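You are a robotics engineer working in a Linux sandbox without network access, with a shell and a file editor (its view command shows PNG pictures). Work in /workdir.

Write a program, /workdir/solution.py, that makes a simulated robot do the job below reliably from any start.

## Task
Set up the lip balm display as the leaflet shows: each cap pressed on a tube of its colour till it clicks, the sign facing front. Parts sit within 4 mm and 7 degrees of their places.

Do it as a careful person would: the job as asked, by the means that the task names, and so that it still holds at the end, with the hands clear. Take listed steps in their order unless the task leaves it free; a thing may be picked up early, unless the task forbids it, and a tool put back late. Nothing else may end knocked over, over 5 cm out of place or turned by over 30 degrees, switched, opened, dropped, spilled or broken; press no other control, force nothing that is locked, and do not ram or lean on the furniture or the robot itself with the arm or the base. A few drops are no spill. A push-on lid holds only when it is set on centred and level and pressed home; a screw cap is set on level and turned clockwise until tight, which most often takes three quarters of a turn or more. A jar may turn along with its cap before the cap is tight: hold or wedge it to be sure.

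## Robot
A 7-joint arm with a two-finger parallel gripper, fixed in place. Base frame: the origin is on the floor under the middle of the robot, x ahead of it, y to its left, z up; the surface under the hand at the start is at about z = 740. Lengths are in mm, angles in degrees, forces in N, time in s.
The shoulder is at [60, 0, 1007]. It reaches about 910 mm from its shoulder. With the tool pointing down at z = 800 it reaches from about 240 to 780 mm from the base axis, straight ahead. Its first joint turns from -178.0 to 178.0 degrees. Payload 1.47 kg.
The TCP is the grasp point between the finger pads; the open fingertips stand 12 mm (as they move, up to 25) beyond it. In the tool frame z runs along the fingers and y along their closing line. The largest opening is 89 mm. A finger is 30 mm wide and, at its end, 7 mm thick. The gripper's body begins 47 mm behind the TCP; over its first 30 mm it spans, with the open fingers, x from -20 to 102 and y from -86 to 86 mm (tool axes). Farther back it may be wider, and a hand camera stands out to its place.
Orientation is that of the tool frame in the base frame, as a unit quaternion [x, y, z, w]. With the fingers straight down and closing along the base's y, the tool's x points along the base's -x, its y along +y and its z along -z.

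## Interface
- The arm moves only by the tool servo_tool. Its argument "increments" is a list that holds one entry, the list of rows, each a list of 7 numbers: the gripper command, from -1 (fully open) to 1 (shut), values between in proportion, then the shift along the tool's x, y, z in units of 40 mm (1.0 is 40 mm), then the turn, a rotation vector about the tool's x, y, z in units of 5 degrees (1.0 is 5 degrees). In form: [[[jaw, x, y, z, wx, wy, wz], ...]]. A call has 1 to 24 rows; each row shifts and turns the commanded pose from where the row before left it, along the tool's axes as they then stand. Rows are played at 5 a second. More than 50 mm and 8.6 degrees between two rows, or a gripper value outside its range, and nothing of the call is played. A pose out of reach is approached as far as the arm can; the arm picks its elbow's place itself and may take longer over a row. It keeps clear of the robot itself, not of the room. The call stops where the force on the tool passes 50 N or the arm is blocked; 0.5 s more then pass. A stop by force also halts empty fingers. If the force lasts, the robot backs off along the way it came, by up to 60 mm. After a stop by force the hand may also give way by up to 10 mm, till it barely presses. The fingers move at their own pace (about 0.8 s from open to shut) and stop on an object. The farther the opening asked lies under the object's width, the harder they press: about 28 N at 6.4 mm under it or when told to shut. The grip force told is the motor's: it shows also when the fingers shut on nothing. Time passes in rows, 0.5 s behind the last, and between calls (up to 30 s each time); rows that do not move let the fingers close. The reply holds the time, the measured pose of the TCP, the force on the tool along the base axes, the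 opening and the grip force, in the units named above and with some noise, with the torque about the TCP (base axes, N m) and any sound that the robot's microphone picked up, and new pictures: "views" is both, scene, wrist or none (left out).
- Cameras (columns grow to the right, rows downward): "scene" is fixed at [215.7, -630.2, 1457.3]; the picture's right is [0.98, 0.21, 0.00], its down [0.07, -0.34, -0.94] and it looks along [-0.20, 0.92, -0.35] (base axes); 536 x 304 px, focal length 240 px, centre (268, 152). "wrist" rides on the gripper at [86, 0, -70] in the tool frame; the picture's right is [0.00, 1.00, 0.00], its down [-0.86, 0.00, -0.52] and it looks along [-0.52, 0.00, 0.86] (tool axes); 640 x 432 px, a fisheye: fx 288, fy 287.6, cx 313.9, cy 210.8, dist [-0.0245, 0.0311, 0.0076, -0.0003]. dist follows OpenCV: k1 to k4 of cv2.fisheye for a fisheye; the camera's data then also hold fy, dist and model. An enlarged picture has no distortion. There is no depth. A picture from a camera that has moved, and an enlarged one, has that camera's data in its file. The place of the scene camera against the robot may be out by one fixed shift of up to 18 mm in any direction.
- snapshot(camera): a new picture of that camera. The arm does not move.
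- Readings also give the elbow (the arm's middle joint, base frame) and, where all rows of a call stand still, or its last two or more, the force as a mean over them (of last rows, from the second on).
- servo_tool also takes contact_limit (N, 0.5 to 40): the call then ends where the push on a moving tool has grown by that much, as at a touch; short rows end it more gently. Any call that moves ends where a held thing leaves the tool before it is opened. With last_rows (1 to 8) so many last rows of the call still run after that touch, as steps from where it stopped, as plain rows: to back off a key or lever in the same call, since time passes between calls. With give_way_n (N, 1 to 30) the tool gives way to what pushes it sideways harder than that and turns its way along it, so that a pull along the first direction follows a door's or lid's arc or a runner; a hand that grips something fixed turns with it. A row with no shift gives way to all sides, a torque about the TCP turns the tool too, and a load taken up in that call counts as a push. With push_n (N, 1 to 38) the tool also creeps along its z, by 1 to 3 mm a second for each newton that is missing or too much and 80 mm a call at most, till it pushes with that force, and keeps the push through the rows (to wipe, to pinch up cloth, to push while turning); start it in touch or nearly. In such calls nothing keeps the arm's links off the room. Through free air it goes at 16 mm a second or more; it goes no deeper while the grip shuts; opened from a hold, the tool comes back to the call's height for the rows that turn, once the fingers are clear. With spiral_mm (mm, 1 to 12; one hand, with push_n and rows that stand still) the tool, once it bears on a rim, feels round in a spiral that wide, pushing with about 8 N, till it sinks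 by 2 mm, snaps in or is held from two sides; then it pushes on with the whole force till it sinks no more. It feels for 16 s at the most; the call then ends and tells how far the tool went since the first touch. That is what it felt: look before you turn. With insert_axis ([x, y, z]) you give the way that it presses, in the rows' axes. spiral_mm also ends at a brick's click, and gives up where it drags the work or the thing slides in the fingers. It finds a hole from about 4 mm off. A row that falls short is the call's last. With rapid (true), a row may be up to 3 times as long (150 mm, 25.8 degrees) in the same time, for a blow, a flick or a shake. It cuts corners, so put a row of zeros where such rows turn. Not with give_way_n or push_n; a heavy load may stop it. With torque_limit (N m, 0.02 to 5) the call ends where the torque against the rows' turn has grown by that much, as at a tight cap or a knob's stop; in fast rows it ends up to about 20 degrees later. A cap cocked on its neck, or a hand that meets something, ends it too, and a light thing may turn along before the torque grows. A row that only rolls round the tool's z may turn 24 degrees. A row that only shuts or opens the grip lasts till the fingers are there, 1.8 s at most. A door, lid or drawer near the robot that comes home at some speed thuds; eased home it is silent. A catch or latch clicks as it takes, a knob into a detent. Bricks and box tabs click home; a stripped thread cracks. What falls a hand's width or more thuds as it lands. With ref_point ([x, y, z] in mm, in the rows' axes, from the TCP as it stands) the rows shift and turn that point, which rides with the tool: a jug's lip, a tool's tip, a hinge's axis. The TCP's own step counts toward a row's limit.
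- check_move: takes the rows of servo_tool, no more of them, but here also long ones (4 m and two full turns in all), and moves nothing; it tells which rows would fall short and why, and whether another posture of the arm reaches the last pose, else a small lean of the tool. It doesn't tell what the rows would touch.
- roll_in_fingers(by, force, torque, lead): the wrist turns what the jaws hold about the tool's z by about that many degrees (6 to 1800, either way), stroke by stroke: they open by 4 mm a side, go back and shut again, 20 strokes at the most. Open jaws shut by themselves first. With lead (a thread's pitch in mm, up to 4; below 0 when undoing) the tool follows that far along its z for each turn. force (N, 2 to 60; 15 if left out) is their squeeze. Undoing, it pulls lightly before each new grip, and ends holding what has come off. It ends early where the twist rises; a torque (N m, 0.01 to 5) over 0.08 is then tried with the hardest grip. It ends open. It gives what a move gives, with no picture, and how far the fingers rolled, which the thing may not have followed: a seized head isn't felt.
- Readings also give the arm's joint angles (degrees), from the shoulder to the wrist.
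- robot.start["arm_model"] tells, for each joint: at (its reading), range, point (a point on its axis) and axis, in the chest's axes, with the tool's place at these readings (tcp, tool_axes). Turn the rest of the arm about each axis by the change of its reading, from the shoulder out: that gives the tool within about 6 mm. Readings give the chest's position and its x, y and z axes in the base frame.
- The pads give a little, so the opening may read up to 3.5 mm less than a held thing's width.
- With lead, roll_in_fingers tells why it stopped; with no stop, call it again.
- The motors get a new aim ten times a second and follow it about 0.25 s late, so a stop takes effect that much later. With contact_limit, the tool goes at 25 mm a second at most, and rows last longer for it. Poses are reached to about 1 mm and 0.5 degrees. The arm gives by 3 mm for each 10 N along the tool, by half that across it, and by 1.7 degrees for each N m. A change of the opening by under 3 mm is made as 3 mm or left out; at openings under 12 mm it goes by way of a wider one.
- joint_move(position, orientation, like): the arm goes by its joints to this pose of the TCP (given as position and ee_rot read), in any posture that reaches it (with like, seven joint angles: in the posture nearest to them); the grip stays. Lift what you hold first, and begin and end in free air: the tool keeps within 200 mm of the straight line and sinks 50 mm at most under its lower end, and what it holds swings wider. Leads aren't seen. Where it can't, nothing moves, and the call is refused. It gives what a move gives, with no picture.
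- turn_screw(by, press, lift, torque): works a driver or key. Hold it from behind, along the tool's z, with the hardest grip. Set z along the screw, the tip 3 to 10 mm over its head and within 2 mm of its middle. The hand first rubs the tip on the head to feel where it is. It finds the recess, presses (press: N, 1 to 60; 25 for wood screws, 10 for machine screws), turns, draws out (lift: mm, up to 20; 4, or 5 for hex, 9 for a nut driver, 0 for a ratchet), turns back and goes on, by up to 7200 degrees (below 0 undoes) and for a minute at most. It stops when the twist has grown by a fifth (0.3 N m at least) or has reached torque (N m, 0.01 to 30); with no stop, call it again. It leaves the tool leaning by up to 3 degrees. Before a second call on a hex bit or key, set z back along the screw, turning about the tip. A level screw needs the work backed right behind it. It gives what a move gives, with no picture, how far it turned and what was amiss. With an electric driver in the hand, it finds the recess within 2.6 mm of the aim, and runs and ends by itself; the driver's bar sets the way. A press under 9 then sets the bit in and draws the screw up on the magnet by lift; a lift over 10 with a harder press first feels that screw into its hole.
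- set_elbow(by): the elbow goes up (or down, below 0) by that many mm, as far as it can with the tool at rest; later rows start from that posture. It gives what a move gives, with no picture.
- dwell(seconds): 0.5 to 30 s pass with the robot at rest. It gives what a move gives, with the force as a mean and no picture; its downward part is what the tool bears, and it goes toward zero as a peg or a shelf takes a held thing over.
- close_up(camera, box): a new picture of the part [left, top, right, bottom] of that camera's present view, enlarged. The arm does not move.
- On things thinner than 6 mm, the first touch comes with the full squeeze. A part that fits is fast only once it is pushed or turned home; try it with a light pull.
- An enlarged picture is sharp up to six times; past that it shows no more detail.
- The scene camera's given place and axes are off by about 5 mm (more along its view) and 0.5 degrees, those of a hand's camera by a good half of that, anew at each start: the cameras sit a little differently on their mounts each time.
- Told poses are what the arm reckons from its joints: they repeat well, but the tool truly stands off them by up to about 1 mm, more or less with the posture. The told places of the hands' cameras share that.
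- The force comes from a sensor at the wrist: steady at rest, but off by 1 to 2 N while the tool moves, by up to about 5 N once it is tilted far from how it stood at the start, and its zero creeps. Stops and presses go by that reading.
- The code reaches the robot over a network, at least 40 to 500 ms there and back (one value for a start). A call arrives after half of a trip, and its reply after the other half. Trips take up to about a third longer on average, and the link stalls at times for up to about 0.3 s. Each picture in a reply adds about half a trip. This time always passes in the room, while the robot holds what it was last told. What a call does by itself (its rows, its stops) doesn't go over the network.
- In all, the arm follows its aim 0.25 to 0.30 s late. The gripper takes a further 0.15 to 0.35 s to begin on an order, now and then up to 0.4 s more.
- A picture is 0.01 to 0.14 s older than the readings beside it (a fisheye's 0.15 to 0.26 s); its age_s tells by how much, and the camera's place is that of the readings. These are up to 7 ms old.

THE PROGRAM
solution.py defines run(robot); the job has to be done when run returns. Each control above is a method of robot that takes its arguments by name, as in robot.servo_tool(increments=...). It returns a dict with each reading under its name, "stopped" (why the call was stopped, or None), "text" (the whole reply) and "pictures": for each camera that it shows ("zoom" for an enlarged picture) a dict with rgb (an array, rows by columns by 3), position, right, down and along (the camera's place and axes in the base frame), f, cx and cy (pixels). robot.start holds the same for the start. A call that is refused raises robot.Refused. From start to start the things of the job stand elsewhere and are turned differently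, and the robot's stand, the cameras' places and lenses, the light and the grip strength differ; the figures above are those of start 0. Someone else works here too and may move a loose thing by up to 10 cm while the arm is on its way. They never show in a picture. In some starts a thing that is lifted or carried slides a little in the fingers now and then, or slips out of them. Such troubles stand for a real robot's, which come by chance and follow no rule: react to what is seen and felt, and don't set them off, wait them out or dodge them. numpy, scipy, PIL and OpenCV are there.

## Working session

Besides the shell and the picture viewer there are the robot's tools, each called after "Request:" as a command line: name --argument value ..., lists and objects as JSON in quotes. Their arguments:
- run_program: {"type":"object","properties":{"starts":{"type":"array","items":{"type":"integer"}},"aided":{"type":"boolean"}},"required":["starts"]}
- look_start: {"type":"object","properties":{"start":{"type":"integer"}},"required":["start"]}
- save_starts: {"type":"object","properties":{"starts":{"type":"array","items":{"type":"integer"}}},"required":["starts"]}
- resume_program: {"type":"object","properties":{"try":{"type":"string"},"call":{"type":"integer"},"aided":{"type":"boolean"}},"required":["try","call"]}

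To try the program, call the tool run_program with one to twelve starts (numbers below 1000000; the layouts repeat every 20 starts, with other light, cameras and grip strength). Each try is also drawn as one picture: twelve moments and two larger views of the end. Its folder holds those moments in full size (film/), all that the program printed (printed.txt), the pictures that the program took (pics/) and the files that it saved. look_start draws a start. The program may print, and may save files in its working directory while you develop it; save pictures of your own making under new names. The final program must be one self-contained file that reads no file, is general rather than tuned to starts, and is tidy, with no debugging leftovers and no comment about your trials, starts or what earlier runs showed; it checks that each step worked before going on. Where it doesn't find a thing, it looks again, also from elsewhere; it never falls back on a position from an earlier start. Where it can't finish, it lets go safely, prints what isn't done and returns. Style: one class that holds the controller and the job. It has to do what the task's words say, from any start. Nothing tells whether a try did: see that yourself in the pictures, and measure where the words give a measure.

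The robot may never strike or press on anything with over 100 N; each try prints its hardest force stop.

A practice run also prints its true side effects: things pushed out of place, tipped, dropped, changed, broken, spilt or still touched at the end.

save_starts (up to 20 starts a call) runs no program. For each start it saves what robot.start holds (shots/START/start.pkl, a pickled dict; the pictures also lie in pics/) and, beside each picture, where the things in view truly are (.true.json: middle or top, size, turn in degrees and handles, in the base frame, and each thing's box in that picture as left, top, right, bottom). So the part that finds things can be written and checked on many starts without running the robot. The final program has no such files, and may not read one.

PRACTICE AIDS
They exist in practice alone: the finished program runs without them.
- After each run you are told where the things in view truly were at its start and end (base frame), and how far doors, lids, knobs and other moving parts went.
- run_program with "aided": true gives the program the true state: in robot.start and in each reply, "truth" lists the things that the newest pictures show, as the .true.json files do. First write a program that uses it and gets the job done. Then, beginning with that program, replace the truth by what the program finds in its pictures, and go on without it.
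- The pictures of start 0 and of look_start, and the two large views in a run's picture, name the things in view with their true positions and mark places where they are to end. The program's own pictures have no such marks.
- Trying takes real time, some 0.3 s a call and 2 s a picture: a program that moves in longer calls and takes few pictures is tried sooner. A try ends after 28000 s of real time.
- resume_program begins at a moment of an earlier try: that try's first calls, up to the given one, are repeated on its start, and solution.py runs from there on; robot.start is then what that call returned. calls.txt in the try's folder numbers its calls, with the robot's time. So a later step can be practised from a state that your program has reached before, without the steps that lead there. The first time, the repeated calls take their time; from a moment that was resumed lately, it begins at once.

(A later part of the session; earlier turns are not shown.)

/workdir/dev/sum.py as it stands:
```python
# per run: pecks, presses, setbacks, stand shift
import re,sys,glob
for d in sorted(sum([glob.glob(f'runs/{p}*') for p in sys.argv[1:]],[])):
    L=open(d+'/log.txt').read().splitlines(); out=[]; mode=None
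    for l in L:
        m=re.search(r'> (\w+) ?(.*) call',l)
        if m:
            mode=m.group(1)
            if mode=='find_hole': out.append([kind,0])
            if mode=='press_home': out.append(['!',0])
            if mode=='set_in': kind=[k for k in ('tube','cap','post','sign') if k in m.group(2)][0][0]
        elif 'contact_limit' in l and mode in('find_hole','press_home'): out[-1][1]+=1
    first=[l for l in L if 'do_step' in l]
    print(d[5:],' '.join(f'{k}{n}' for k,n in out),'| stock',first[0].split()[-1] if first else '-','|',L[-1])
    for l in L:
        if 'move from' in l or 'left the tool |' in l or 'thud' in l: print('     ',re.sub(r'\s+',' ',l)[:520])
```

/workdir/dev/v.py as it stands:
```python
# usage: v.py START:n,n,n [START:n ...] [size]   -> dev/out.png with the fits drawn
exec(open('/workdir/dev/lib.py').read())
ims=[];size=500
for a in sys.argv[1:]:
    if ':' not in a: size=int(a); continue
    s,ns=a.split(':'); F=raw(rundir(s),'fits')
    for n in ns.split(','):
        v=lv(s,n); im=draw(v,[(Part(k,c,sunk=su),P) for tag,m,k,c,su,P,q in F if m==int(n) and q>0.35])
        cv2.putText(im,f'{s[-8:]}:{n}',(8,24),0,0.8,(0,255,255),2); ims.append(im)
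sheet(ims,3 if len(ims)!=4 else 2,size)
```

Request:
run_program --starts '[49,50,51,52,53,54,55,56,57,58]' --aided true

```text
start 49: the program ran to its end; ended at 736 s after 367 calls; force stops 0; side effects: none; picture: runs/023_start49/film.png
truly, at the start (base frame, mm): display stand middle [498.0, 237.0, 766.0], turned 60.0 degrees; mint lip balm middle [334.0, 361.0, 776.0], turned -113.0 degrees; rose lip balm middle [266.0, 368.0, 776.0], turned -88.0 degrees; honey lip balm middle [347.0, 428.0, 776.0], turned -63.0 degrees; mint lip balm middle [294.0, 331.0, 776.0], turned -38.0 degrees; rose lip balm middle [374.0, 391.0, 776.0], turned -13.0 degrees; honey lip balm middle [307.0, 398.0, 776.0], turned 12.0 degrees; sign post middle [685.0, 136.0, 806.0], turned -47.0 degrees; sign post middle [726.0, 92.0, 806.0], turned -137.0 degrees; display sign middle [732.0, 139.0, 781.0], turned -47.0 degrees; balm cap middle [509.0, 17.0, 757.0], turned 129.0 degrees; balm cap middle [616.0, 44.0, 757.0], turned 129.0 degrees; balm cap middle [577.0, 13.0, 757.0], turned 129.0 degrees; balm cap middle [587.0, 80.0, 757.0], turned 129.0 degrees; balm cap middle [548.0, 48.0, 757.0], turned 129.0 degrees; balm cap middle [538.0, -19.0, 757.0], turned 129.0 degrees
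truly, at the end (base frame, mm): display stand middle [498.0, 237.0, 766.0], turned 60.0 degrees; mint lip balm middle [515.0, 175.0, 781.0], turned 167.0 degrees; rose lip balm middle [497.0, 237.0, 803.0], turned -104.0 degrees; honey lip balm middle [560.0, 253.0, 781.0], turned -154.0 degrees; mint lip balm middle [474.0, 199.0, 803.0], turned -128.0 degrees; rose lip balm middle [537.0, 214.0, 781.0], turned -132.0 degrees; honey lip balm middle [519.0, 277.0, 803.0], turned -23.0 degrees; sign post middle [421.0, 203.0, 824.0], turned 60.0 degrees; sign post middle [489.0, 320.0, 824.0], turned -120.0 degrees; display sign middle [455.0, 262.0, 875.0], turned 60.0 degrees; balm cap middle [474.0, 199.0, 830.0], turned 171.0 degrees; balm cap middle [537.0, 214.0, 808.0], turned 92.0 degrees; balm cap middle [560.0, 253.0, 808.0], turned 101.0 degrees; balm cap middle [515.0, 175.0, 808.0], turned 132.0 degrees; balm cap middle [497.0, 237.0, 831.0], turned 161.0 degrees; balm cap middle [519.0, 277.0, 830.0], turned -176.0 degrees
The display is set up.

start 50: the program ran to its end; ended at 588 s after 336 calls; force stops 0; side effects: none; picture: runs/023_start50/film.png
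truly, at the start (base frame, mm): display stand middle [358.0, 246.0, 766.0], turned 81.0 degrees; mint lip balm middle [297.0, 467.0, 776.0], turned -91.0 degrees; rose lip balm middle [232.0, 447.0, 776.0], turned -66.0 degrees; honey lip balm middle [283.0, 534.0, 776.0], turned -41.0 degrees; mint lip balm middle [272.0, 424.0, 776.0], turned -16.0 degrees; rose lip balm middle [322.0, 510.0, 776.0], turned 9.0 degrees; honey lip balm middle [257.0, 490.0, 776.0], turned 34.0 degrees; sign post middle [640.0, 245.0, 806.0], turned -44.0 degrees; sign post middle [684.0, 204.0, 806.0], turned -134.0 degrees; display sign middle [687.0, 251.0, 781.0], turned -44.0 degrees; balm cap middle [498.0, 124.0, 757.0], turned -165.0 degrees; balm cap middle [596.0, 99.0, 757.0], turned 110.0 degrees; balm cap middle [549.0, 82.0, 757.0], turned 110.0 degrees; balm cap middle [580.0, 142.0, 757.0], turned 110.0 degrees; balm cap middle [533.0, 125.0, 757.0], turned 110.0 degrees; balm cap middle [502.0, 65.0, 757.0], turned 110.0 degrees
truly, at the end (base frame, mm): display stand middle [358.0, 246.0, 766.0], turned 81.0 degrees; mint lip balm middle [396.0, 195.0, 781.0], turned -161.0 degrees; rose lip balm middle [357.0, 247.0, 803.0], turned -89.0 degrees; honey lip balm middle [410.0, 284.0, 781.0], turned -124.0 degrees; mint lip balm middle [350.0, 202.0, 803.0], turned -128.0 degrees; rose lip balm middle [403.0, 240.0, 781.0], turned -2.0 degrees; honey lip balm middle [363.0, 292.0, 803.0], turned -50.0 degrees; sign post middle [299.0, 187.0, 824.0], turned 81.0 degrees; sign post middle [319.0, 321.0, 824.0], turned -99.0 degrees; display sign middle [309.0, 254.0, 875.0], turned 82.0 degrees; balm cap middle [350.0, 202.0, 830.0], turned -130.0 degrees;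 balm cap middle [403.0, 240.0, 808.0], turned 93.0 degrees; balm cap middle [410.0, 284.0, 808.0], turned 84.0 degrees; balm cap middle [396.0, 195.0, 808.0], turned 131.0 degrees; balm cap middle [357.0, 247.0, 830.0], turned 170.0 degrees; balm cap middle [363.0, 292.0, 830.0], turned 174.0 degrees
The display is set up.

start 51: the program ran to its end; ended at 600 s after 358 calls; force stops 0; side effects: none; picture: runs/023_start51/film.png
truly, at the start (base frame, mm): display stand middle [483.0, -173.0, 766.0], turned 104.0 degrees; mint lip balm middle [368.0, -19.0, 776.0], turned -146.0 degrees; rose lip balm middle [315.0, 23.0, 776.0], turned -121.0 degrees; honey lip balm middle [415.0, 30.0, 776.0], turned -96.0 degrees; mint lip balm middle [318.0, -23.0, 776.0], turned -71.0 degrees; rose lip balm middle [418.0, -16.0, 776.0], turned -46.0 degrees; honey lip balm middle [365.0, 27.0, 776.0], turned -21.0 degrees; sign post middle [558.0, -376.0, 806.0], turned -91.0 degrees; sign post middle [557.0, -436.0, 806.0], turned 179.0 degrees; display sign middle [594.0, -407.0, 781.0], turned -91.0 degrees; balm cap middle [285.0, -388.0, 757.0], turned 29.0 degrees; balm cap middle [398.0, -386.0, 757.0], turned 108.0 degrees; balm cap middle [351.0, -401.0, 757.0], turned 108.0 degrees; balm cap middle [384.0, -342.0, 757.0], turned 108.0 degrees; balm cap middle [337.0, -357.0, 757.0], turned 108.0 degrees; balm cap middle [303.0, -416.0, 757.0], turned 108.0 degrees
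truly, at the end (base frame, mm): display stand middle [483.0, -173.0, 766.0], turned 104.0 degrees; mint lip balm middle [538.0, -206.0, 781.0], turned -132.0 degrees; rose lip balm middle [481.0, -173.0, 803.0], turned -165.0 degrees; honey lip balm middle [516.0, -118.0, 781.0], turned -84.0 degrees; mint lip balm middle [492.0, -217.0, 803.0], turned -14.0 degrees; rose lip balm middle [527.0, -162.0, 781.0], turned 29.0 degrees; honey lip balm middle [470.0, -130.0, 803.0], turned -173.0 degrees; sign post middle [451.0, -252.0, 825.0], turned 104.0 degrees; sign post middle [417.0, -119.0, 824.0], turned -75.0 degrees; display sign middle [435.0, -187.0, 875.0], turned 104.0 degrees; balm cap middle [492.0, -217.0, 830.0], turned 47.0 degrees; balm cap middle [527.0, -162.0, 808.0], turned 171.0 degrees; balm cap middle [516.0, -118.0, 808.0], turned 173.0 degrees; balm cap middle [538.0, -206.0, 808.0], turned 172.0 degrees; balm cap middle [481.0, -173.0, 830.0], turned 97.0 degrees; balm cap middle [470.0, -130.0, 830.0], turned 106.0 degrees
The display is set up.

start 52: the program ran to its end; ended at 627 s after 357 calls; force stops 0; side effects: none; picture: runs/023_start52/film.png
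truly, at the start (base frame, mm): display stand middle [400.0, 279.0, 766.0], turned -173.0 degrees; mint lip balm middle [304.0, 463.0, 776.0], turned -116.0 degrees; rose lip balm middle [237.0, 474.0, 776.0], turned -91.0 degrees; honey lip balm middle [320.0, 529.0, 776.0], turned -66.0 degrees; mint lip balm middle [263.0, 436.0, 776.0], turned -41.0 degrees; rose lip balm middle [346.0, 491.0, 776.0], turned -16.0 degrees; honey lip balm middle [279.0, 502.0, 776.0], turned 9.0 degrees; sign post middle [593.0, 340.0, 806.0], turned -50.0 degrees; sign post middle [632.0, 294.0, 806.0], turned -140.0 degrees; display sign middle [640.0, 340.0, 781.0], turned -50.0 degrees; balm cap middle [476.0, 118.0, 757.0], turned 127.0 degrees; balm cap middle [583.0, 141.0, 757.0], turned 127.0 degrees; balm cap middle [543.0, 111.0, 757.0], turned 127.0 degrees; balm cap middle [556.0, 178.0, 757.0], turned 127.0 degrees; balm cap middle [516.0, 148.0, 757.0], turned 127.0 degrees; balm cap middle [503.0, 81.0, 757.0], turned 127.0 degrees
truly, at the end (base frame, mm): display stand middle [400.0, 279.0, 766.0], turned -173.0 degrees; mint lip balm middle [440.0, 330.0, 781.0], turned -81.0 degrees; rose lip balm middle [401.0, 277.0, 803.0], turned -146.0 degrees; honey lip balm middle [351.0, 319.0, 781.0], turned -37.0 degrees; mint lip balm middle [445.0, 283.0, 803.0], turned -122.0 degrees; rose lip balm middle [395.0, 325.0, 781.0], turned -11.0 degrees; honey lip balm middle [356.0, 272.0, 803.0], turned -53.0 degrees; sign post middle [474.0, 237.0, 824.0], turned -174.0 degrees; sign post middle [338.0, 222.0, 824.0], turned 7.0 degrees; display sign middle [406.0, 230.0, 875.0], turned -174.0 degrees; balm cap middle [445.0, 283.0, 830.0], turned 157.0 degrees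; balm cap middle [395.0, 325.0, 808.0], turned -159.0 degrees; balm cap middle [351.0, 319.0, 808.0], turned -157.0 degrees; balm cap middle [440.0, 330.0, 808.0], turned -153.0 degrees; balm cap middle [401.0, 277.0, 830.0], turned 123.0 degrees; balm cap middle [356.0, 272.0, 830.0], turned 141.0 degrees
The display is set up.

start 53: the program ran to its end; ended at 639 s after 346 calls; force stops 0; side effects: none; picture: runs/023_start53/film.png
truly, at the start (base frame, mm): display stand middle [491.0, -98.0, 766.0], turned 167.0 degrees; mint lip balm middle [538.0, 86.0, 776.0], turned -127.0 degrees; rose lip balm middle [474.0, 108.0, 776.0], turned -102.0 degrees; honey lip balm middle [565.0, 148.0, 776.0], turned -77.0 degrees; mint lip balm middle [492.0, 66.0, 776.0], turned -52.0 degrees; rose lip balm middle [584.0, 106.0, 776.0], turned -27.0 degrees; honey lip balm middle [520.0, 128.0, 776.0], turned -2.0 degrees; sign post middle [514.0, -269.0, 806.0], turned -81.0 degrees; sign post middle [524.0, -328.0, 806.0], turned -171.0 degrees; display sign middle [555.0, -293.0, 781.0], turned -81.0 degrees; balm cap middle [312.0, -264.0, 757.0], turned 88.0 degrees; balm cap middle [411.0, -314.0, 757.0], turned 88.0 degrees; balm cap middle [361.0, -312.0, 757.0], turned 88.0 degrees; balm cap middle [430.0, -253.0, 757.0], turned 28.0 degrees; balm cap middle [362.0, -266.0, 757.0], turned 88.0 degrees; balm cap middle [311.0, -310.0, 757.0], turned 88.0 degrees
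truly, at the end (base frame, mm): display stand middle [491.0, -98.0, 766.0], turned 167.0 degrees; mint lip balm middle [545.0, -65.0, 781.0], turned -67.0 degrees; rose lip balm middle [491.0, -100.0, 803.0], turned -130.0 degrees; honey lip balm middle [458.0, -44.0, 781.0], turned 168.0 degrees; mint lip balm middle [535.0, -111.0, 803.0], turned -8.0 degrees; rose lip balm middle [502.0, -54.0, 781.0], turned 95.0 degrees; honey lip balm middle [447.0, -90.0, 803.0], turned -115.0 degrees; sign post middle [545.0, -163.0, 824.0], turned 166.0 degrees; sign post middle [413.0, -131.0, 824.0], turned -14.0 degrees; display sign middle [480.0, -147.0, 875.0], turned 166.0 degrees; balm cap middle [535.0, -111.0, 830.0], turned 123.0 degrees; balm cap middle [502.0, -54.0, 808.0], turned -132.0 degrees; balm cap middle [458.0, -44.0, 808.0], turned -146.0 degrees; balm cap middle [545.0, -65.0, 808.0], turned 16.0 degrees; balm cap middle [491.0, -100.0, 830.0], turned 121.0 degrees; balm cap middle [447.0, -90.0, 830.0], turned 117.0 degrees
The display is set up.

start 54: the program ran to its end; ended at 609 s after 365 calls; force stops 0; side effects: none; picture: runs/023_start54/film.png
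truly, at the start (base frame, mm): display stand middle [460.0, 266.0, 766.0], turned -178.0 degrees; mint lip balm middle [271.0, 321.0, 776.0], turned -123.0 degrees; rose lip balm middle [205.0, 340.0, 776.0], turned -98.0 degrees; honey lip balm middle [294.0, 385.0, 776.0], turned -73.0 degrees; mint lip balm middle [226.0, 299.0, 776.0], turned -48.0 degrees; rose lip balm middle [315.0, 344.0, 776.0], turned -23.0 degrees; honey lip balm middle [250.0, 362.0, 776.0], turned 2.0 degrees; sign post middle [643.0, 176.0, 806.0], turned -55.0 degrees; sign post middle [677.0, 126.0, 806.0], turned -145.0 degrees; display sign middle [690.0, 172.0, 781.0], turned -55.0 degrees; balm cap middle [491.0, 7.0, 757.0], turned 152.0 degrees; balm cap middle [579.0, 73.0, 757.0], turned 152.0 degrees; balm cap middle [555.0, 29.0, 757.0], turned 152.0 degrees; balm cap middle [551.0, 84.0, 757.0], turned -25.0 degrees; balm cap middle [515.0, 51.0, 757.0], turned 152.0 degrees; balm cap middle [531.0, -15.0, 757.0], turned 152.0 degrees
truly, at the end (base frame, mm): display stand middle [460.0, 266.0, 766.0], turned -178.0 degrees; mint lip balm middle [504.0, 313.0, 781.0], turned -95.0 degrees; rose lip balm middle [461.0, 264.0, 803.0], turned -133.0 degrees; honey lip balm middle [414.0, 310.0, 781.0], turned -44.0 degrees; mint lip balm middle [506.0, 266.0, 803.0], turned -136.0 degrees; rose lip balm middle [459.0, 311.0, 781.0], turned -20.0 degrees; honey lip balm middle [416.0, 262.0, 803.0], turned -95.0 degrees; sign post middle [530.0, 218.0, 824.0], turned -178.0 degrees; sign post middle [394.0, 214.0, 824.0], turned 1.0 degrees; display sign middle [463.0, 216.0, 875.0], turned -178.0 degrees; balm cap middle [506.0, 266.0, 830.0], turned 174.0 degrees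; balm cap middle [459.0, 311.0, 808.0], turned -97.0 degrees; balm cap middle [414.0, 310.0, 809.0], turned -122.0 degrees; balm cap middle [504.0, 313.0, 808.0], turned 93.0 degrees; balm cap middle [461.0, 264.0, 830.0], turned 154.0 degrees; balm cap middle [416.0, 262.0, 830.0], turned 174.0 degrees
The display is set up.

start 55: the program ran to its end; ended at 641 s after 345 calls; force stops 0; side effects: none; picture: runs/023_start55/film.png
truly, at the start (base frame, mm): display stand middle [372.0, 245.0, 766.0], turned 129.0 degrees; mint lip balm middle [281.0, 426.0, 776.0], turned -136.0 degrees; rose lip balm middle [221.0, 458.0, 776.0], turned -111.0 degrees; honey lip balm middle [318.0, 482.0, 776.0], turned -86.0 degrees; mint lip balm middle [233.0, 413.0, 776.0], turned -61.0 degrees; rose lip balm middle [329.0, 438.0, 776.0], turned -36.0 degrees; honey lip balm middle [270.0, 470.0, 776.0], turned -11.0 degrees; sign post middle [544.0, 315.0, 806.0], turned -46.0 degrees; sign post middle [586.0, 272.0, 806.0], turned -136.0 degrees; display sign middle [592.0, 319.0, 781.0], turned -46.0 degrees; balm cap middle [510.0, 103.0, 757.0], turned 20.0 degrees; balm cap middle [596.0, 147.0, 757.0], turned 143.0 degrees; balm cap middle [566.0, 107.0, 757.0], turned 143.0 degrees; balm cap middle [559.0, 175.0, 757.0], turned 143.0 degrees; balm cap middle [529.0, 135.0, 757.0], turned 143.0 degrees; balm cap middle [555.0, 72.0, 757.0], turned -125.0 degrees
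truly, at the end (base frame, mm): display stand middle [372.0, 245.0, 766.0], turned 129.0 degrees; mint lip balm middle [435.0, 239.0, 781.0], turned -142.0 degrees; rose lip balm middle [370.0, 244.0, 803.0], turned -65.0 degrees; honey lip balm middle [379.0, 308.0, 781.0], turned -105.0 degrees; mint lip balm middle [399.0, 209.0, 803.0], turned -116.0 degrees; rose lip balm middle [407.0, 274.0, 781.0], turned -78.0 degrees; honey lip balm middle [342.0, 279.0, 803.0], turned -16.0 degrees; sign post middle [376.0, 161.0, 824.0], turned 129.0 degrees; sign post middle [290.0, 266.0, 824.0], turned -51.0 degrees; display sign middle [334.0, 213.0, 875.0], turned 129.0 degrees; balm cap middle [399.0, 209.0, 830.0], turned 16.0 degrees; balm cap middle [407.0, 274.0, 808.0], turned 174.0 degrees; balm cap middle [379.0, 308.0, 808.0], turned 177.0 degrees; balm cap middle [435.0, 239.0, 808.0], turned 176.0 degrees; balm cap middle [370.0, 244.0, 830.0], turned 167.0 degrees; balm cap middle [342.0, 279.0, 830.0], turned -135.0 degrees
The display is set up.

start 56: the program ran to its end; ended at 743 s after 367 calls; force stops 0; side effects: none; picture: runs/023_start56/film.png
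truly, at the start (base frame, mm): display stand middle [465.0, 179.0, 766.0], turned -43.0 degrees; mint lip balm middle [401.0, 429.0, 776.0], turned -128.0 degrees; rose lip balm middle [337.0, 453.0, 776.0], turned -103.0 degrees; honey lip balm middle [429.0, 491.0, 776.0], turned -78.0 degrees; mint lip balm middle [354.0, 410.0, 776.0], turned -53.0 degrees; rose lip balm middle [447.0, 448.0, 776.0], turned -28.0 degrees; honey lip balm middle [383.0, 472.0, 776.0], turned -3.0 degrees; sign post middle [711.0, 211.0, 806.0], turned -51.0 degrees; sign post middle [749.0, 165.0, 806.0], turned -141.0 degrees; display sign middle [758.0, 211.0, 781.0], turned -51.0 degrees; balm cap middle [574.0, 13.0, 757.0], turned 29.0 degrees; balm cap middle [673.0, 65.0, 757.0], turned 135.0 degrees; balm cap middle [647.0, 11.0, 757.0], turned 16.0 degrees; balm cap middle [641.0, 97.0, 757.0], turned 135.0 degrees; balm cap middle [605.0, 62.0, 757.0], turned 135.0 degrees; balm cap middle [603.0, -6.0, 757.0], turned 135.0 degrees
truly, at the end (base frame, mm): display stand middle [465.0, 179.0, 766.0], turned -43.0 degrees; mint lip balm middle [402.0, 178.0, 781.0], turned -125.0 degrees; rose lip balm middle [467.0, 181.0, 803.0], turned 180.0 degrees; honey lip balm middle [468.0, 116.0, 781.0], turned -77.0 degrees; mint lip balm middle [434.0, 212.0, 803.0], turned -126.0 degrees; rose lip balm middle [435.0, 147.0, 781.0], turned -55.0 degrees; honey lip balm middle [500.0, 150.0, 803.0], turned -129.0 degrees; sign post middle [450.0, 262.0, 824.0], turned -43.0 degrees; sign post middle [549.0, 169.0, 824.0], turned 136.0 degrees; display sign middle [500.0, 217.0, 875.0], turned -43.0 degrees; balm cap middle [434.0, 212.0, 830.0], turned 88.0 degrees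; balm cap middle [435.0, 147.0, 808.0], turned 173.0 degrees; balm cap middle [468.0, 116.0, 808.0], turned -68.0 degrees; balm cap middle [402.0, 178.0, 808.0], turned 169.0 degrees; balm cap middle [467.0, 181.0, 830.0], turned 95.0 degrees; balm cap middle [500.0, 150.0, 830.0], turned 111.0 degrees
The display is set up.

start 57: the program ran to its end; ended at 640 s after 362 calls; force stops 0; side effects: none; picture: runs/023_start57/film.png
truly, at the start (base frame, mm): display stand middle [438.0, -84.0, 766.0], turned 108.0 degrees; mint lip balm middle [543.0, 101.0, 776.0], turned -159.0 degrees; rose lip balm middle [501.0, 155.0, 776.0], turned -134.0 degrees; honey lip balm middle [599.0, 139.0, 776.0], turned -109.0 degrees; mint lip balm middle [493.0, 109.0, 776.0], turned -84.0 degrees; rose lip balm middle [592.0, 93.0, 776.0], turned -59.0 degrees; honey lip balm middle [550.0, 147.0, 776.0], turned -34.0 degrees; sign post middle [542.0, -280.0, 806.0], turned -98.0 degrees; sign post middle [533.0, -340.0, 806.0], turned 172.0 degrees; display sign middle [574.0, -315.0, 781.0], turned -98.0 degrees; balm cap middle [313.0, -246.0, 757.0], turned 59.0 degrees; balm cap middle [407.0, -302.0, 757.0], turned 95.0 degrees; balm cap middle [358.0, -307.0, 757.0], turned 95.0 degrees; balm cap middle [395.0, -243.0, 757.0], turned 49.0 degrees; balm cap middle [353.0, -261.0, 757.0], turned 95.0 degrees; balm cap middle [308.0, -312.0, 757.0], turned 95.0 degrees
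truly, at the end (base frame, mm): display stand middle [438.0, -84.0, 766.0], turned 108.0 degrees; mint lip balm middle [495.0, -113.0, 781.0], turned -155.0 degrees; rose lip balm middle [437.0, -84.0, 803.0], turned 171.0 degrees; honey lip balm middle [468.0, -27.0, 781.0], turned -109.0 degrees; mint lip balm middle [450.0, -127.0, 803.0], turned -175.0 degrees; rose lip balm middle [482.0, -70.0, 781.0], turned -87.0 degrees; honey lip balm middle [423.0, -41.0, 803.0], turned -133.0 degrees; sign post middle [412.0, -164.0, 824.0], turned 108.0 degrees; sign post middle [370.0, -34.0, 825.0], turned -72.0 degrees; display sign middle [391.0, -100.0, 875.0], turned 108.0 degrees; balm cap middle [450.0, -127.0, 830.0], turned 161.0 degrees; balm cap middle [482.0, -70.0, 808.0], turned 143.0 degrees; balm cap middle [468.0, -27.0, 808.0], turned 155.0 degrees; balm cap middle [495.0, -113.0, 808.0], turned 158.0 degrees; balm cap middle [437.0, -84.0, 830.0], turned 92.0 degrees; balm cap middle [423.0, -41.0, 830.0], turned 93.0 degrees
The display is set up.

start 58: the program ran to its end; ended at 738 s after 431 calls; force stops 0; side effects: none; picture: runs/023_start58/film.png
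truly, at the start (base frame, mm): display stand middle [477.0, 216.0, 766.0], turned 75.0 degrees; mint lip balm middle [452.0, 450.0, 776.0], turned -111.0 degrees; rose lip balm middle [384.0, 454.0, 776.0], turned -86.0 degrees; honey lip balm middle [462.0, 517.0, 776.0], turned -61.0 degrees; mint lip balm middle [413.0, 419.0, 776.0], turned -36.0 degrees; rose lip balm middle [491.0, 482.0, 776.0], turned -11.0 degrees; honey lip balm middle [423.0, 486.0, 776.0], turned 14.0 degrees; sign post middle [714.0, 221.0, 806.0], turned -44.0 degrees; sign post middle [757.0, 179.0, 806.0], turned -134.0 degrees; display sign middle [761.0, 226.0, 781.0], turned -44.0 degrees; balm cap middle [589.0, 79.0, 757.0], turned 127.0 degrees; balm cap middle [696.0, 103.0, 757.0], turned 127.0 degrees; balm cap middle [656.0, 73.0, 757.0], turned 127.0 degrees; balm cap middle [669.0, 139.0, 757.0], turned 127.0 degrees; balm cap middle [629.0, 109.0, 757.0], turned 127.0 degrees; balm cap middle [626.0, 30.0, 757.0], turned -121.0 degrees
truly, at the end (base frame, mm): display stand middle [477.0, 216.0, 766.0], turned 75.0 degrees; mint lip balm middle [509.0, 161.0, 781.0], turned -170.0 degrees; rose lip balm middle [475.0, 217.0, 803.0], turned -102.0 degrees; honey lip balm middle [532.0, 248.0, 781.0], turned -120.0 degrees; mint lip balm middle [464.0, 174.0, 803.0], turned -126.0 degrees; rose lip balm middle [521.0, 205.0, 781.0], turned -117.0 degrees; honey lip balm middle [487.0, 261.0, 803.0], turned -45.0 degrees; sign post middle [411.0, 163.0, 824.0], turned 75.0 degrees; sign post middle [446.0, 295.0, 824.0], turned -105.0 degrees; display sign middle [429.0, 229.0, 875.0], turned 75.0 degrees; balm cap middle [464.0, 174.0, 830.0], turned 157.0 degrees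; balm cap middle [521.0, 205.0, 808.0], turned 133.0 degrees; balm cap middle [532.0, 248.0, 808.0], turned 102.0 degrees; balm cap middle [509.0, 161.0, 808.0], turned 154.0 degrees; balm cap middle [475.0, 217.0, 830.0], turned 172.0 degrees; balm cap middle [488.0, 261.0, 831.0], turned -173.0 degrees
sign: a move fell short (stopped in row 4: the held thing left the tool; the commanded pose is now the measured one)
sign: a move fell short (stopped in row 1: the held thing left the tool; the commanded pose is now the measured one)
The display is set up.
```

```bash
cd /workdir && python dev/sum.py 023 | cut -c1-330; grep -c "> unwind" runs/023*/log.txt; grep -n "do_step sign" -A200 runs/023_start58/log.txt | grep -v "loc v.*\(tube\|cap\|post\)" | cut -c1-230 | head -70
```

```text
023_start49 t1 t1 t1 c1 !2 c1 c1 !2 t1 t1 t1 c1 !3 c1 !2 c1 !3 p5 p3 s2 | stock 45 | [ 735.5] end cpu 62
023_start50 t1 t1 t1 c1 !1 c1 !1 c1 !1 t1 t1 t1 c1 !1 c1 !1 c1 !2 p1 p1 s2 | stock 35 | [ 588.2] end cpu 60
023_start51 t1 t1 t1 c1 !1 c1 !1 c1 !1 t1 t1 t1 c1 !2 c1 !2 c1 !2 p1 p5 s2 | stock 40 | [ 599.9] end cpu 53
023_start52 t1 t1 t1 c1 !2 c1 !1 c1 !1 t1 t1 t1 c1 !2 c1 !1 c1 !1 p5 p1 s2 | stock 44 | [ 626.5] end cpu 67
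023_start53 t1 t1 t1 c1 !2 c1 !1 c1 !1 t1 t1 t1 c1 !2 c1 !1 c1 !2 p1 p4 s2 | stock 38 | [ 639.1] end cpu 49
023_start54 t1 t1 t1 c1 !2 c1 !1 c1 !1 t1 t1 t1 c1 !2 c1 !2 c1 !2 p4 p6 s2 | stock 44 | [ 609.0] end cpu 54
023_start55 t1 t1 t1 c1 !1 c1 !1 c1 !1 t1 t1 t1 c1 !1 c1 !1 c1 !1 p4 p4 s2 | stock 36 | [ 641.0] end cpu 50
023_start56 t1 t1 t1 c1 !2 c1 !2 c1 !2 t1 t1 t1 c1 !1 c1 !1 c1 !1 p1 p5 s2 | stock 50 | [ 743.2] end cpu 58
023_start57 t1 t1 t4 c1 !1 c1 !1 c1 !1 t4 t1 t1 c1 !2 c1 !1 c1 !1 p1 p4 s2 | stock 41 | [ 640.2] end cpu 49
023_start58 t1 t1 t1 c1 !1 c1 !2 c1 t1 t1 t1 c1 !2 c1 !2 c1 !3 p5 p1 s2 | stock 43 | [ 738.2] end cpu 86
      [ 599.2] call 348 {} p [700.1, 231.6, 857.6] F [-0.5, -0.4, -0.1] w 0.0 q7 39.9 | row 4: the held thing left the tool | 
      [ 599.2] move from [741.1 234.8 844. ] yaw -44.0 lean 176.4 to [443.8 203.6 979.1] yaw 75.0 lean 180.0 at [700.1 231.6 857.6] yaw -27.5 lean 177.1 over -39 [28.9, 48.2, -15.9, 66.2, 15.1, 65.3, 39.9] [288.1, 108.9, 1165.0] time_s: 599.2 position: [700.1, 231.6, 857.6] ee_rot: [0.971, -0.238, 0.007, -0.024] wrist_force: [-0
      [ 658.5] call 383 {} p [738.0, 210.7, 845.8] F [-0.3, -0.4, -0.6] w 0.0 q7 46.3 | row 1: the held thing left the tool | 
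      [ 658.5] move from [744.6 210.6 843.8] yaw -44.3 lean 176.4 to [449.8 223.5 978.7] yaw 74.9 lean 180.0 at [738. 210.7 845.8] yaw -41.6 lean 176.8 over -14 [32.2, 60.9, -34.2, 50.9, 32.8, 73.0, 46.3] [310.0, 123.1, 1112.2] time_s: 658.5 position: [738.0, 210.7, 845.8] ee_rot: [0.934, -0.355, 0.01, -0.026] wrist_force: [-0.3
runs/023_start49/log.txt:3
runs/023_start50/log.txt:1
runs/023_start51/log.txt:3
runs/023_start52/log.txt:4
runs/023_start53/log.txt:2
runs/023_start54/log.txt:2
runs/023_start55/log.txt:1
runs/023_start56/log.txt:3
runs/023_start57/log.txt:3
runs/023_start58/log.txt:4
275:[ 579.1] > do_step sign  call 336
276-[ 579.1]   > pick sign  call 336
277-[ 583.1]     loc v83 sign  [757.9 225.3 746. ] yaw -44.0 lean 4.5 q 0.80 err [-1.3  1.4 -0.1] tilt 5 yaw -44.0
278-[ 589.3]     loc v84 sign  [758.1 223.6 746. ] yaw -44.1 lean 4.5 q 0.97 err [-1.1 -0.3 -0.1] tilt 5 yaw -44.0
279-[ 593.2]     call 344 {'contact_limit': 5.0} p [740.7, 235.2, 817.7] F [-0.5, -0.3, 0.0] w 25.2 q7 56.6 |  | 
280-[ 596.8]   > set_in sign call 346
281-[ 599.2]     call 348 {} p [700.1, 231.6, 857.6] F [-0.5, -0.4, -0.1] w 0.0 q7 39.9 | row 4: the held thing left the tool | 
282-[ 599.2]     move from [741.1 234.8 844. ] yaw -44.0 lean 176.4 to [443.8 203.6 979.1] yaw 75.0 lean 180.0 at [700.1 231.6 857.6] yaw -27.5 lean 177.1 over -39 [28.9, 48.2, -15.9, 66.2, 15.1, 65.3, 39.9] [288.1, 108.9, 1165.0]
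283-[ 599.2]     !! a move fell short (stopped in row 4: the held thing left the tool; the commanded pose is now the measured one)
284-[ 599.2]   !! a move fell short (stopped in row 4: the held thing left the tool; the commanded pose is now the measured one)
285-[ 599.2] > get_clear call 348
286-[ 603.3]   > unwind call 350
287:[ 607.7] > do_step sign  call 352
288-[ 607.7]   > find_stand call 352
289-[ 609.5]     loc v85 stand  [476.3 217.  740. ] yaw 75.0 lean 0.0 q 0.66 err [-0.7  1.  -0. ] tilt 0 yaw 75.0
290-[ 609.5]     loc v85 stand  [307.6 796.4 740. ] yaw -60.7 lean 0.0 q 0.30 
291-[ 609.5]     loc v85 stand  [287.6 570.8 740. ] yaw 0.0 lean 0.0 q 0.00 
292-[ 613.9]     loc v86 stand  [475.2 216.  740. ] yaw 74.8 lean 0.0 q 0.59 err [-1.8  0.  -0. ] tilt 0 yaw 75.0
293-[ 613.9]     loc v86 stand  [-599.6  288.7  740. ] yaw -36.0 lean 0.0 q 0.00 
294-[ 618.9]     loc v87 stand  [825.  353.2 740. ] yaw 140.3 lean 0.0 q 0.61 err [348.  137.2   0. ] tilt 0 yaw 75.0
295-[ 618.9]     loc v87 stand  [477.2 217.3 740. ] yaw 75.2 lean 0.0 q 0.66 err [ 0.2  1.3 -0. ] tilt 0 yaw 75.0
296-[ 618.9]     loc v87 stand  [243.1 527.7 740. ] yaw 178.7 lean 0.0 q 0.22 
297-[ 622.2]     loc v88 stand  [476.8 216.4 740. ] yaw 74.9 lean 0.0 q 0.73 err [-0.2  0.4 -0. ] tilt 0 yaw 75.0
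298-[ 626.3]   > inspect sign call 361
299-[ 626.3]     loc v89 sign  [428.6 229.4 840. ] yaw 74.9 lean 0.0 q 0.00 
300-[ 626.3]   > take_stock call 362
301-[ 631.7]     loc v93 sign  [520.9 130.7 746. ] yaw -43.3 lean 5.5 q 0.57 err [-236.4  -92.8   -0.2] tilt 9 yaw -44.0
302-[ 631.7]     loc v93 sign  [527.1 110.8 746. ] yaw -44.2 lean 4.1 q 0.55 err [-229.5 -112.2   -0.1] tilt 9 yaw -44.0
303-[ 631.7]     loc v93 sign  [559.7 113.6 746. ] yaw 163.2 lean 5.2 q 0.11 
304-[ 631.7]     loc v94 sign  [810.  -8. 746.] yaw -49.2 lean 5.1 q 0.41 err [  52.6 -231.    -0.1] tilt 9 yaw -44.0
305-[ 637.0]     loc v96 sign  [758.5 225.  746. ] yaw -44.1 lean 8.7 q 0.90 err [-0.3  0.2 -0.4] tilt 9 yaw -44.0
306-[ 637.0]     loc v95 rack wood [747.  210.8 740. ] yaw 135.8 lean 0.0 q 0.92 
307-[ 637.0]   > pick sign  call 372
308-[ 642.6]     loc v97 sign  [747.1 216.1 746. ] yaw -44.0 lean 3.3 q 0.88 err [-6.4 -3.5 -0.1] tilt 9 yaw -44.0
309-[ 649.1]     loc v98 sign  [747.5 213.7 746. ] yaw -44.1 lean 4.0 q 0.83 err [-5.9 -5.4 -0.1] tilt 9 yaw -44.0
310-[ 652.9]     call 379 {'contact_limit': 5.0} p [744.4, 210.8, 817.3] F [0.1, -0.3, 0.2] w 25.2 q7 48.8 |  | 
311-[ 656.6]   > set_in sign call 381
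312-[ 658.5]     call 383 {} p [738.0, 210.7, 845.8] F [-0.3, -0.4, -0.6] w 0.0 q7 46.3 | row 1: the held thing left the tool | 
313-[ 658.5]     move from [744.6 210.6 843.8] yaw -44.3 lean 176.4 to [449.8 223.5 978.7] yaw 74.9 lean 180.0 at [738.  210.7 845.8] yaw -41.6 lean 176.8 over -14 [32.2, 60.9, -34.2, 50.9, 32.8, 73.0, 46.3] [310.0, 123.1, 1112.2]
314-[ 658.5]     !! a move fell short (stopped in row 1: the held thing left the tool; the commanded pose is now the measured one)
315-[ 658.5]   !! a move fell short (stopped in row 1: the held thing left the tool; the commanded pose is now the measured one)
316-[ 658.5] > get_clear call 383
317-[ 662.5]   > unwind call 385
318:[ 666.9] > do_step sign  call 387
319-[ 666.9]   > find_stand call 387
320-[ 669.0]     loc v99 stand  [476.  217.3 740. ] yaw 74.8 lean 0.0 q 0.67 err [-1.   1.3 -0. ] tilt 0 yaw 75.0
321-[ 669.0]     loc v99 stand  [320.8 807.5 740. ] yaw 118.6 lean 0.0 q 0.31 err [-156.2  591.5    0. ] tilt 0 yaw 75.0
322-[ 669.0]     loc v99 stand  [287.4 570.7 740. ] yaw 0.0 lean 0.0 q 0.00 
323-[ 673.0]     loc v100 stand  [475.2 216.3 740. ] yaw 74.9 lean 0.0 q 0.65 err [-1.8  0.3 -0. ] tilt 0 yaw 75.0
324-[ 673.0]     loc v100 stand  [-599.4  287.8  740. ] yaw -36.0 lean 0.0 q 0.00 
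325-[ 677.8]     loc v101 stand  [478.5 218.8 740. ] yaw 75.1 lean 0.0 q 0.62 err [ 1.5  2.8 -0. ] tilt 0 yaw 75.0
326-[ 677.8]     loc v101 stand  [244.  542.1 740. ] yaw 132.6 lean 0.0 q 0.30 err [-233.   326.1   -0. ] tilt 0 yaw 75.0
327-[ 681.1]     loc v102 stand  [476.9 216.3 740. ] yaw 74.9 lean 0.0 q 0.73 err [-0.1  0.3 -0. ] tilt 0 yaw 75.0
328-[ 684.6]   > inspect sign call 396
329-[ 684.6]     loc v103 sign  [428.7 229.3 840. ] yaw 74.9 lean 0.0 q 0.00 
330-[ 684.6]   > take_stock call 397
331-[ 687.6]     loc v105 sign  [742.2 211.  746. ] yaw -43.6 lean 4.9 q 0.45 err [-3.7 -1.4 -0.1] tilt 9 yaw -45.0
332-[ 690.8]     loc v108 sign  [526.  110.3 746. ] yaw -45.5 lean 5.1 q 0.57 err [-220.2 -101.9   -0.1] tilt 9 yaw -45.0
333-[ 690.8]     loc v108 sign  [519.2 129.2 746. ] yaw -44.2 lean 3.6 q 0.47 err [-226.3  -82.4   -0.1] tilt 9 yaw -45.0
334-[ 690.8]     loc v109 sign  [744.3 209.7 746. ] yaw -44.7 lean 5.3 q 0.73 err [-2.1 -2.5 -0.2] tilt 9 yaw -45.0
335-[ 690.8]     loc v109 sign  [737.9 206.3 746. ] yaw -44.5 lean 0.1 q 0.51 err [-6.1 -3.7  0. ] tilt 9 yaw -45.0
336-[ 690.8]     loc v109 sign  [744.  192.9 746. ] yaw -44.3 lean 1.9 q 0.36 err [  1.  -16.4  -0. ] tilt 9 yaw -45.0
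337-[ 696.8]     loc v112 sign  [418.  201.2 746. ] yaw -91.2 lean 2.4 q 0.21 
338-[ 696.8]     loc v113 sign  [748.3 213.3 746. ] yaw -45.0 lean 8.8 q 0.93 err [ 0.4 -0.4 -0.4] tilt 9 yaw -45.0
339-[ 696.8]     loc v111 rack wood [735.8 199.6 740. ] yaw 135.3 lean 0.0 q 0.86 
340-[ 696.8]   > pick sign  call 410
341-[ 702.3]     loc v114 sign  [747.4 214.  746. ] yaw -44.7 lean 8.5 q 0.95 err [-0.3  0.4 -0.4] tilt 9 yaw -45.0
342-[ 708.4]     loc v115 sign  [743.8 210.5 746. ] yaw -44.7 lean 4.8 q 0.83 err [-2.1 -1.7 -0.1] tilt 9 yaw -45.0
343-[ 712.2]     call 417 {'contact_limit': 5.0} p [740.8, 206.8, 818.4] F [-0.3, -0.6, 0.2] w 24.8 q7 48.5 |  | 
344-[ 716.0]   > set_in sign call 419
```

View /workdir/runs/023_start58/film.png

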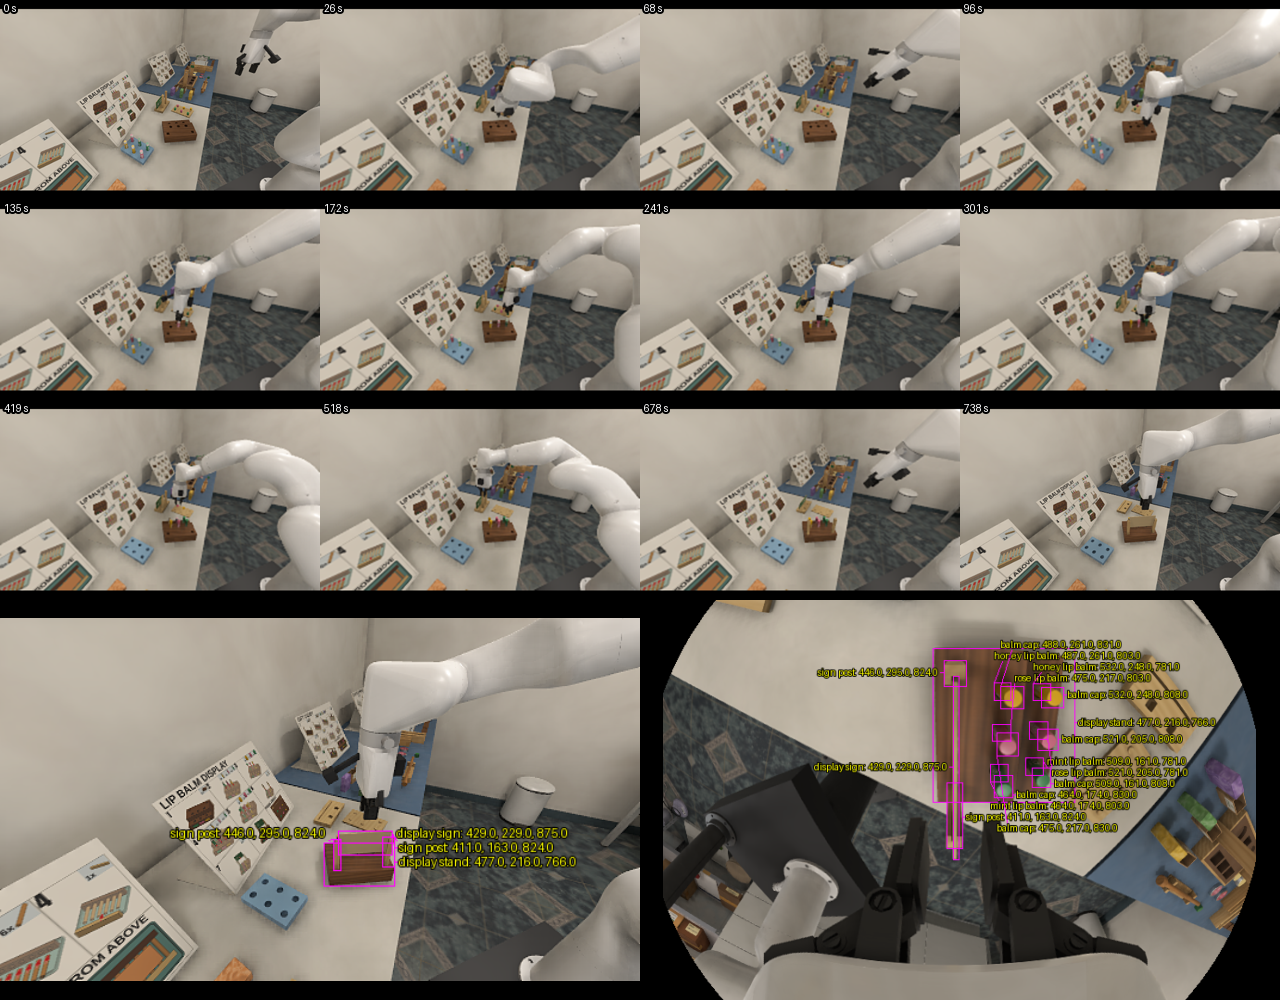

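```bash
cd /workdir && sed -n 340,350p runs/023_start58/calls.txt | cut -c1-420; sed -n 377,385p runs/023_start58/calls.txt | cut -c1-420; sed -n 344,360p runs/023_start58/log.txt | cut -c1-220; python dev/v.py 58:84,96,98,113,115,116 420
```

```text
340 587.6 s servo_tool
341 589.3 s servo_tool
342 589.4 s close_up
343 590.7 s servo_tool
344 593.2 s servo_tool
345 595.0 s servo_tool
346 596.8 s servo_tool
347 597.9 s servo_tool
348 599.2 s servo_tool
349 601.1 s servo_tool
350 603.3 s servo_tool
377 649.2 s close_up
378 650.5 s servo_tool
379 652.9 s servo_tool
380 654.7 s servo_tool
381 656.6 s servo_tool
382 657.7 s servo_tool
383 658.5 s servo_tool
384 660.1 s servo_tool
385 662.5 s servo_tool
[ 716.0]   > set_in sign call 419
[ 723.5]     hold v116 sign  [449.7 221.5 906.3] yaw 74.7 lean 0.2 q 0.98 err [-1.2  0.6 -0.7] tilt 0 yaw 75.0
[ 723.5]        hold [-0.4  -0.   72.85] -> [-0.79 -0.38 72.85] turn [ 0.06 -0.06  0.12]
[ 723.5]     loc v116 stand  [476.1 216.4 740. ] yaw 75.1 lean 0.0 q 0.91 err [-0.9  0.4 -0. ] tilt 0 yaw 75.0
[ 723.5]     > find_hole   call 423
[ 731.0]       call 425 {'contact_limit': 5.0} p [428.4, 229.5, 917.8] F [-0.2, -0.5, -0.2] w 2.8 q7 -42.1 |  | 
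[ 732.4]       call 426 {'contact_limit': 5.0} p [429.0, 230.0, 912.4] F [-0.3, -0.8, 2.5] w 2.8 q7 -42.3 |  | 
[ 732.4]     > release call 426
[ 735.9]   > inspect sign call 428
[ 735.9]     loc v117 sign  [428.  228.6 840. ] yaw 75.1 lean 0.5 q 0.91 err [-0.9 -0.1 -0. ] tilt 0 yaw 75.0
[ 735.9] > withdraw  call 429
[ 738.2] end cpu 86
```

View /workdir/dev/out.png

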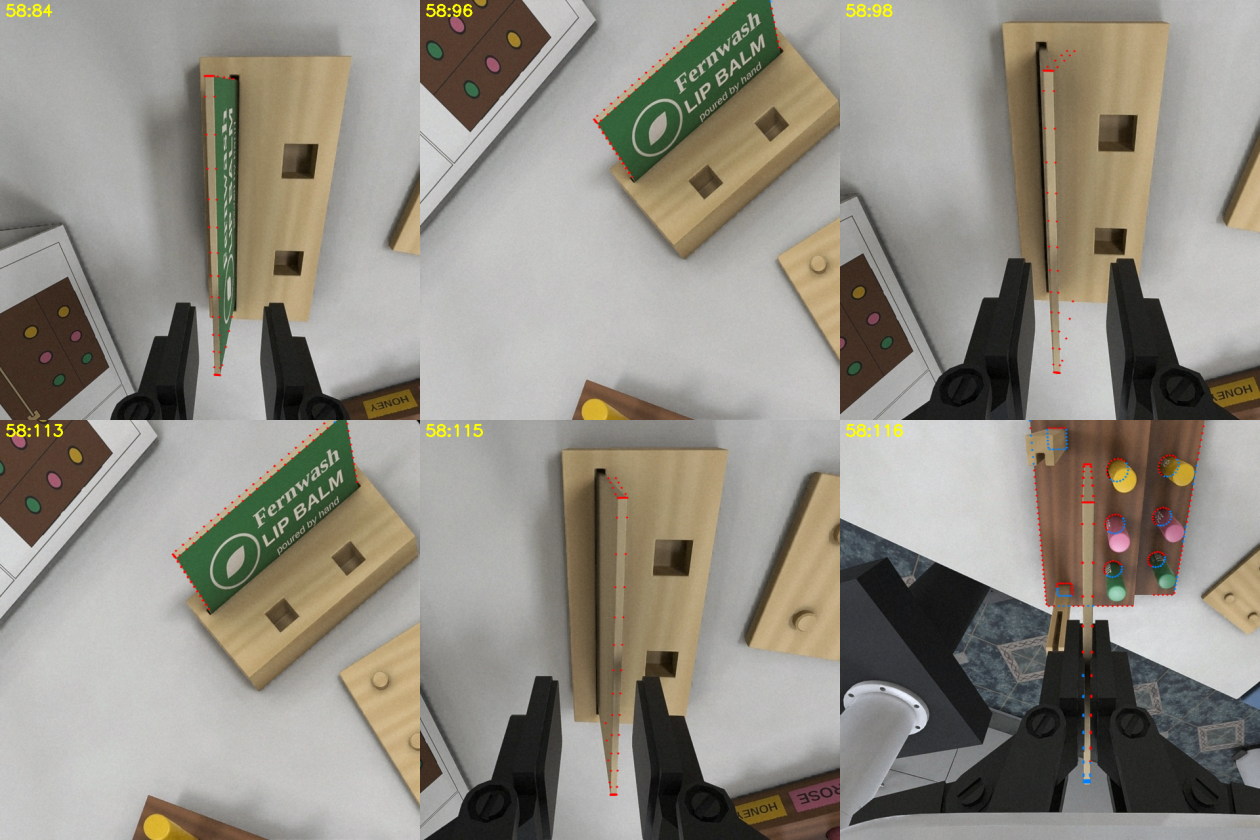

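```bash
cd /workdir && cat > solution.py <<'E'
import numpy as np, cv2
def show(robot, tag, r):
    s = robot.snapshot(camera="wrist")
    cv2.imwrite(f"{tag}.png", s["pictures"]["wrist"]["rgb"][..., ::-1])
    print(tag, r["position"], r["wrist_force"], r["moment"], r["gripper_width"], r["grip_force"], r["stopped"], r.get("heard"), [(t["name"], t["centre"], t["tilt"], t["yaw"]) for t in s["truth"] if t["name"] in ("display sign", "sign holder")])
def run(robot):
    show(robot, "a", robot.start)
    for i in range(3):
        show(robot, f"b{i}", robot.servo_tool(increments=[[[1,0,0,0,0,0,0]]*2]))
E
```

```text
(no output)
```

Request:
resume_program --try "023_start58" --call 347 --aided true

```text
start 58: the program ran to its end; ended at 602 s after 7 calls; force stops 0; side effects: balm sign is still touched; picture: runs/024_start58/film.png
truly, at the start (base frame, mm): display stand middle [477.0, 216.0, 766.0], turned 75.0 degrees; mint lip balm middle [452.0, 450.0, 776.0], turned -111.0 degrees; rose lip balm middle [384.0, 454.0, 776.0], turned -86.0 degrees; honey lip balm middle [462.0, 517.0, 776.0], turned -61.0 degrees; mint lip balm middle [413.0, 419.0, 776.0], turned -36.0 degrees; rose lip balm middle [491.0, 482.0, 776.0], turned -11.0 degrees; honey lip balm middle [423.0, 486.0, 776.0], turned 14.0 degrees; sign post middle [714.0, 221.0, 806.0], turned -44.0 degrees; sign post middle [757.0, 179.0, 806.0], turned -134.0 degrees; display sign middle [761.0, 226.0, 781.0], turned -44.0 degrees; balm cap middle [589.0, 79.0, 757.0], turned 127.0 degrees; balm cap middle [696.0, 103.0, 757.0], turned 127.0 degrees; balm cap middle [656.0, 73.0, 757.0], turned 127.0 degrees; balm cap middle [669.0, 139.0, 757.0], turned 127.0 degrees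; balm cap middle [629.0, 109.0, 757.0], turned 127.0 degrees; balm cap middle [626.0, 30.0, 757.0], turned -121.0 degrees
truly, at the end (base frame, mm): display stand middle [477.0, 216.0, 766.0], turned 75.0 degrees; mint lip balm middle [509.0, 161.0, 781.0], turned -170.0 degrees; rose lip balm middle [475.0, 217.0, 803.0], turned -102.0 degrees; honey lip balm middle [532.0, 248.0, 781.0], turned -120.0 degrees; mint lip balm middle [464.0, 174.0, 803.0], turned -126.0 degrees; rose lip balm middle [521.0, 205.0, 781.0], turned -117.0 degrees; sign post middle [411.0, 164.0, 824.0], turned 75.0 degrees; sign post middle [446.0, 295.0, 824.0], turned -105.0 degrees; display sign middle [757.0, 222.0, 807.0], turned -44.0 degrees; balm cap middle [464.0, 174.0, 830.0], turned 157.0 degrees; balm cap middle [521.0, 205.0, 808.0], turned 133.0 degrees; balm cap middle [509.0, 161.0, 808.0], turned 154.0 degrees; balm cap middle [475.0, 217.0, 830.0], turned 172.0 degrees; sign holder middle [746.0, 211.0, 749.0], turned -44.0 degrees; cap board middle [643.0, 91.0, 746.0], turned -53.0 degrees; gift soap middle [884.0, 57.0, 776.0], turned -51.0 degrees
a [741.8, 234.9, 844.0] [-0.5, -0.5, -0.3] [0.08, -0.07, 0.0] 2.8 23.3 None None [('display sign', [757.0, 222.0, 807.0], 4, -44.0), ('sign holder', [746.0, 211.0, 749.0], 0, -44.0)]
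b0 [741.7, 235.0, 844.1] [-0.5, -0.7, -0.4] [0.1, -0.07, -0.01] 2.8 22.7 None None [('display sign', [757.0, 222.0, 807.0], 4, -44.0), ('sign holder', [746.0, 211.0, 749.0], 0, -44.0)]
b1 [741.7, 235.0, 844.1] [-0.4, -0.6, -0.3] [0.09, -0.06, 0.0] 2.8 22.6 None None [('display sign', [757.0, 222.0, 807.0], 4, -44.0), ('sign holder', [746.0, 211.0, 749.0], 0, -44.0)]
b2 [741.7, 235.0, 844.1] [-0.4, -0.7, -0.3] [0.1, -0.06, 0.0] 2.8 22.6 None None [('display sign', [757.0, 222.0, 807.0], 4, -44.0), ('sign holder', [746.0, 211.0, 749.0], 0, -44.0)]
```

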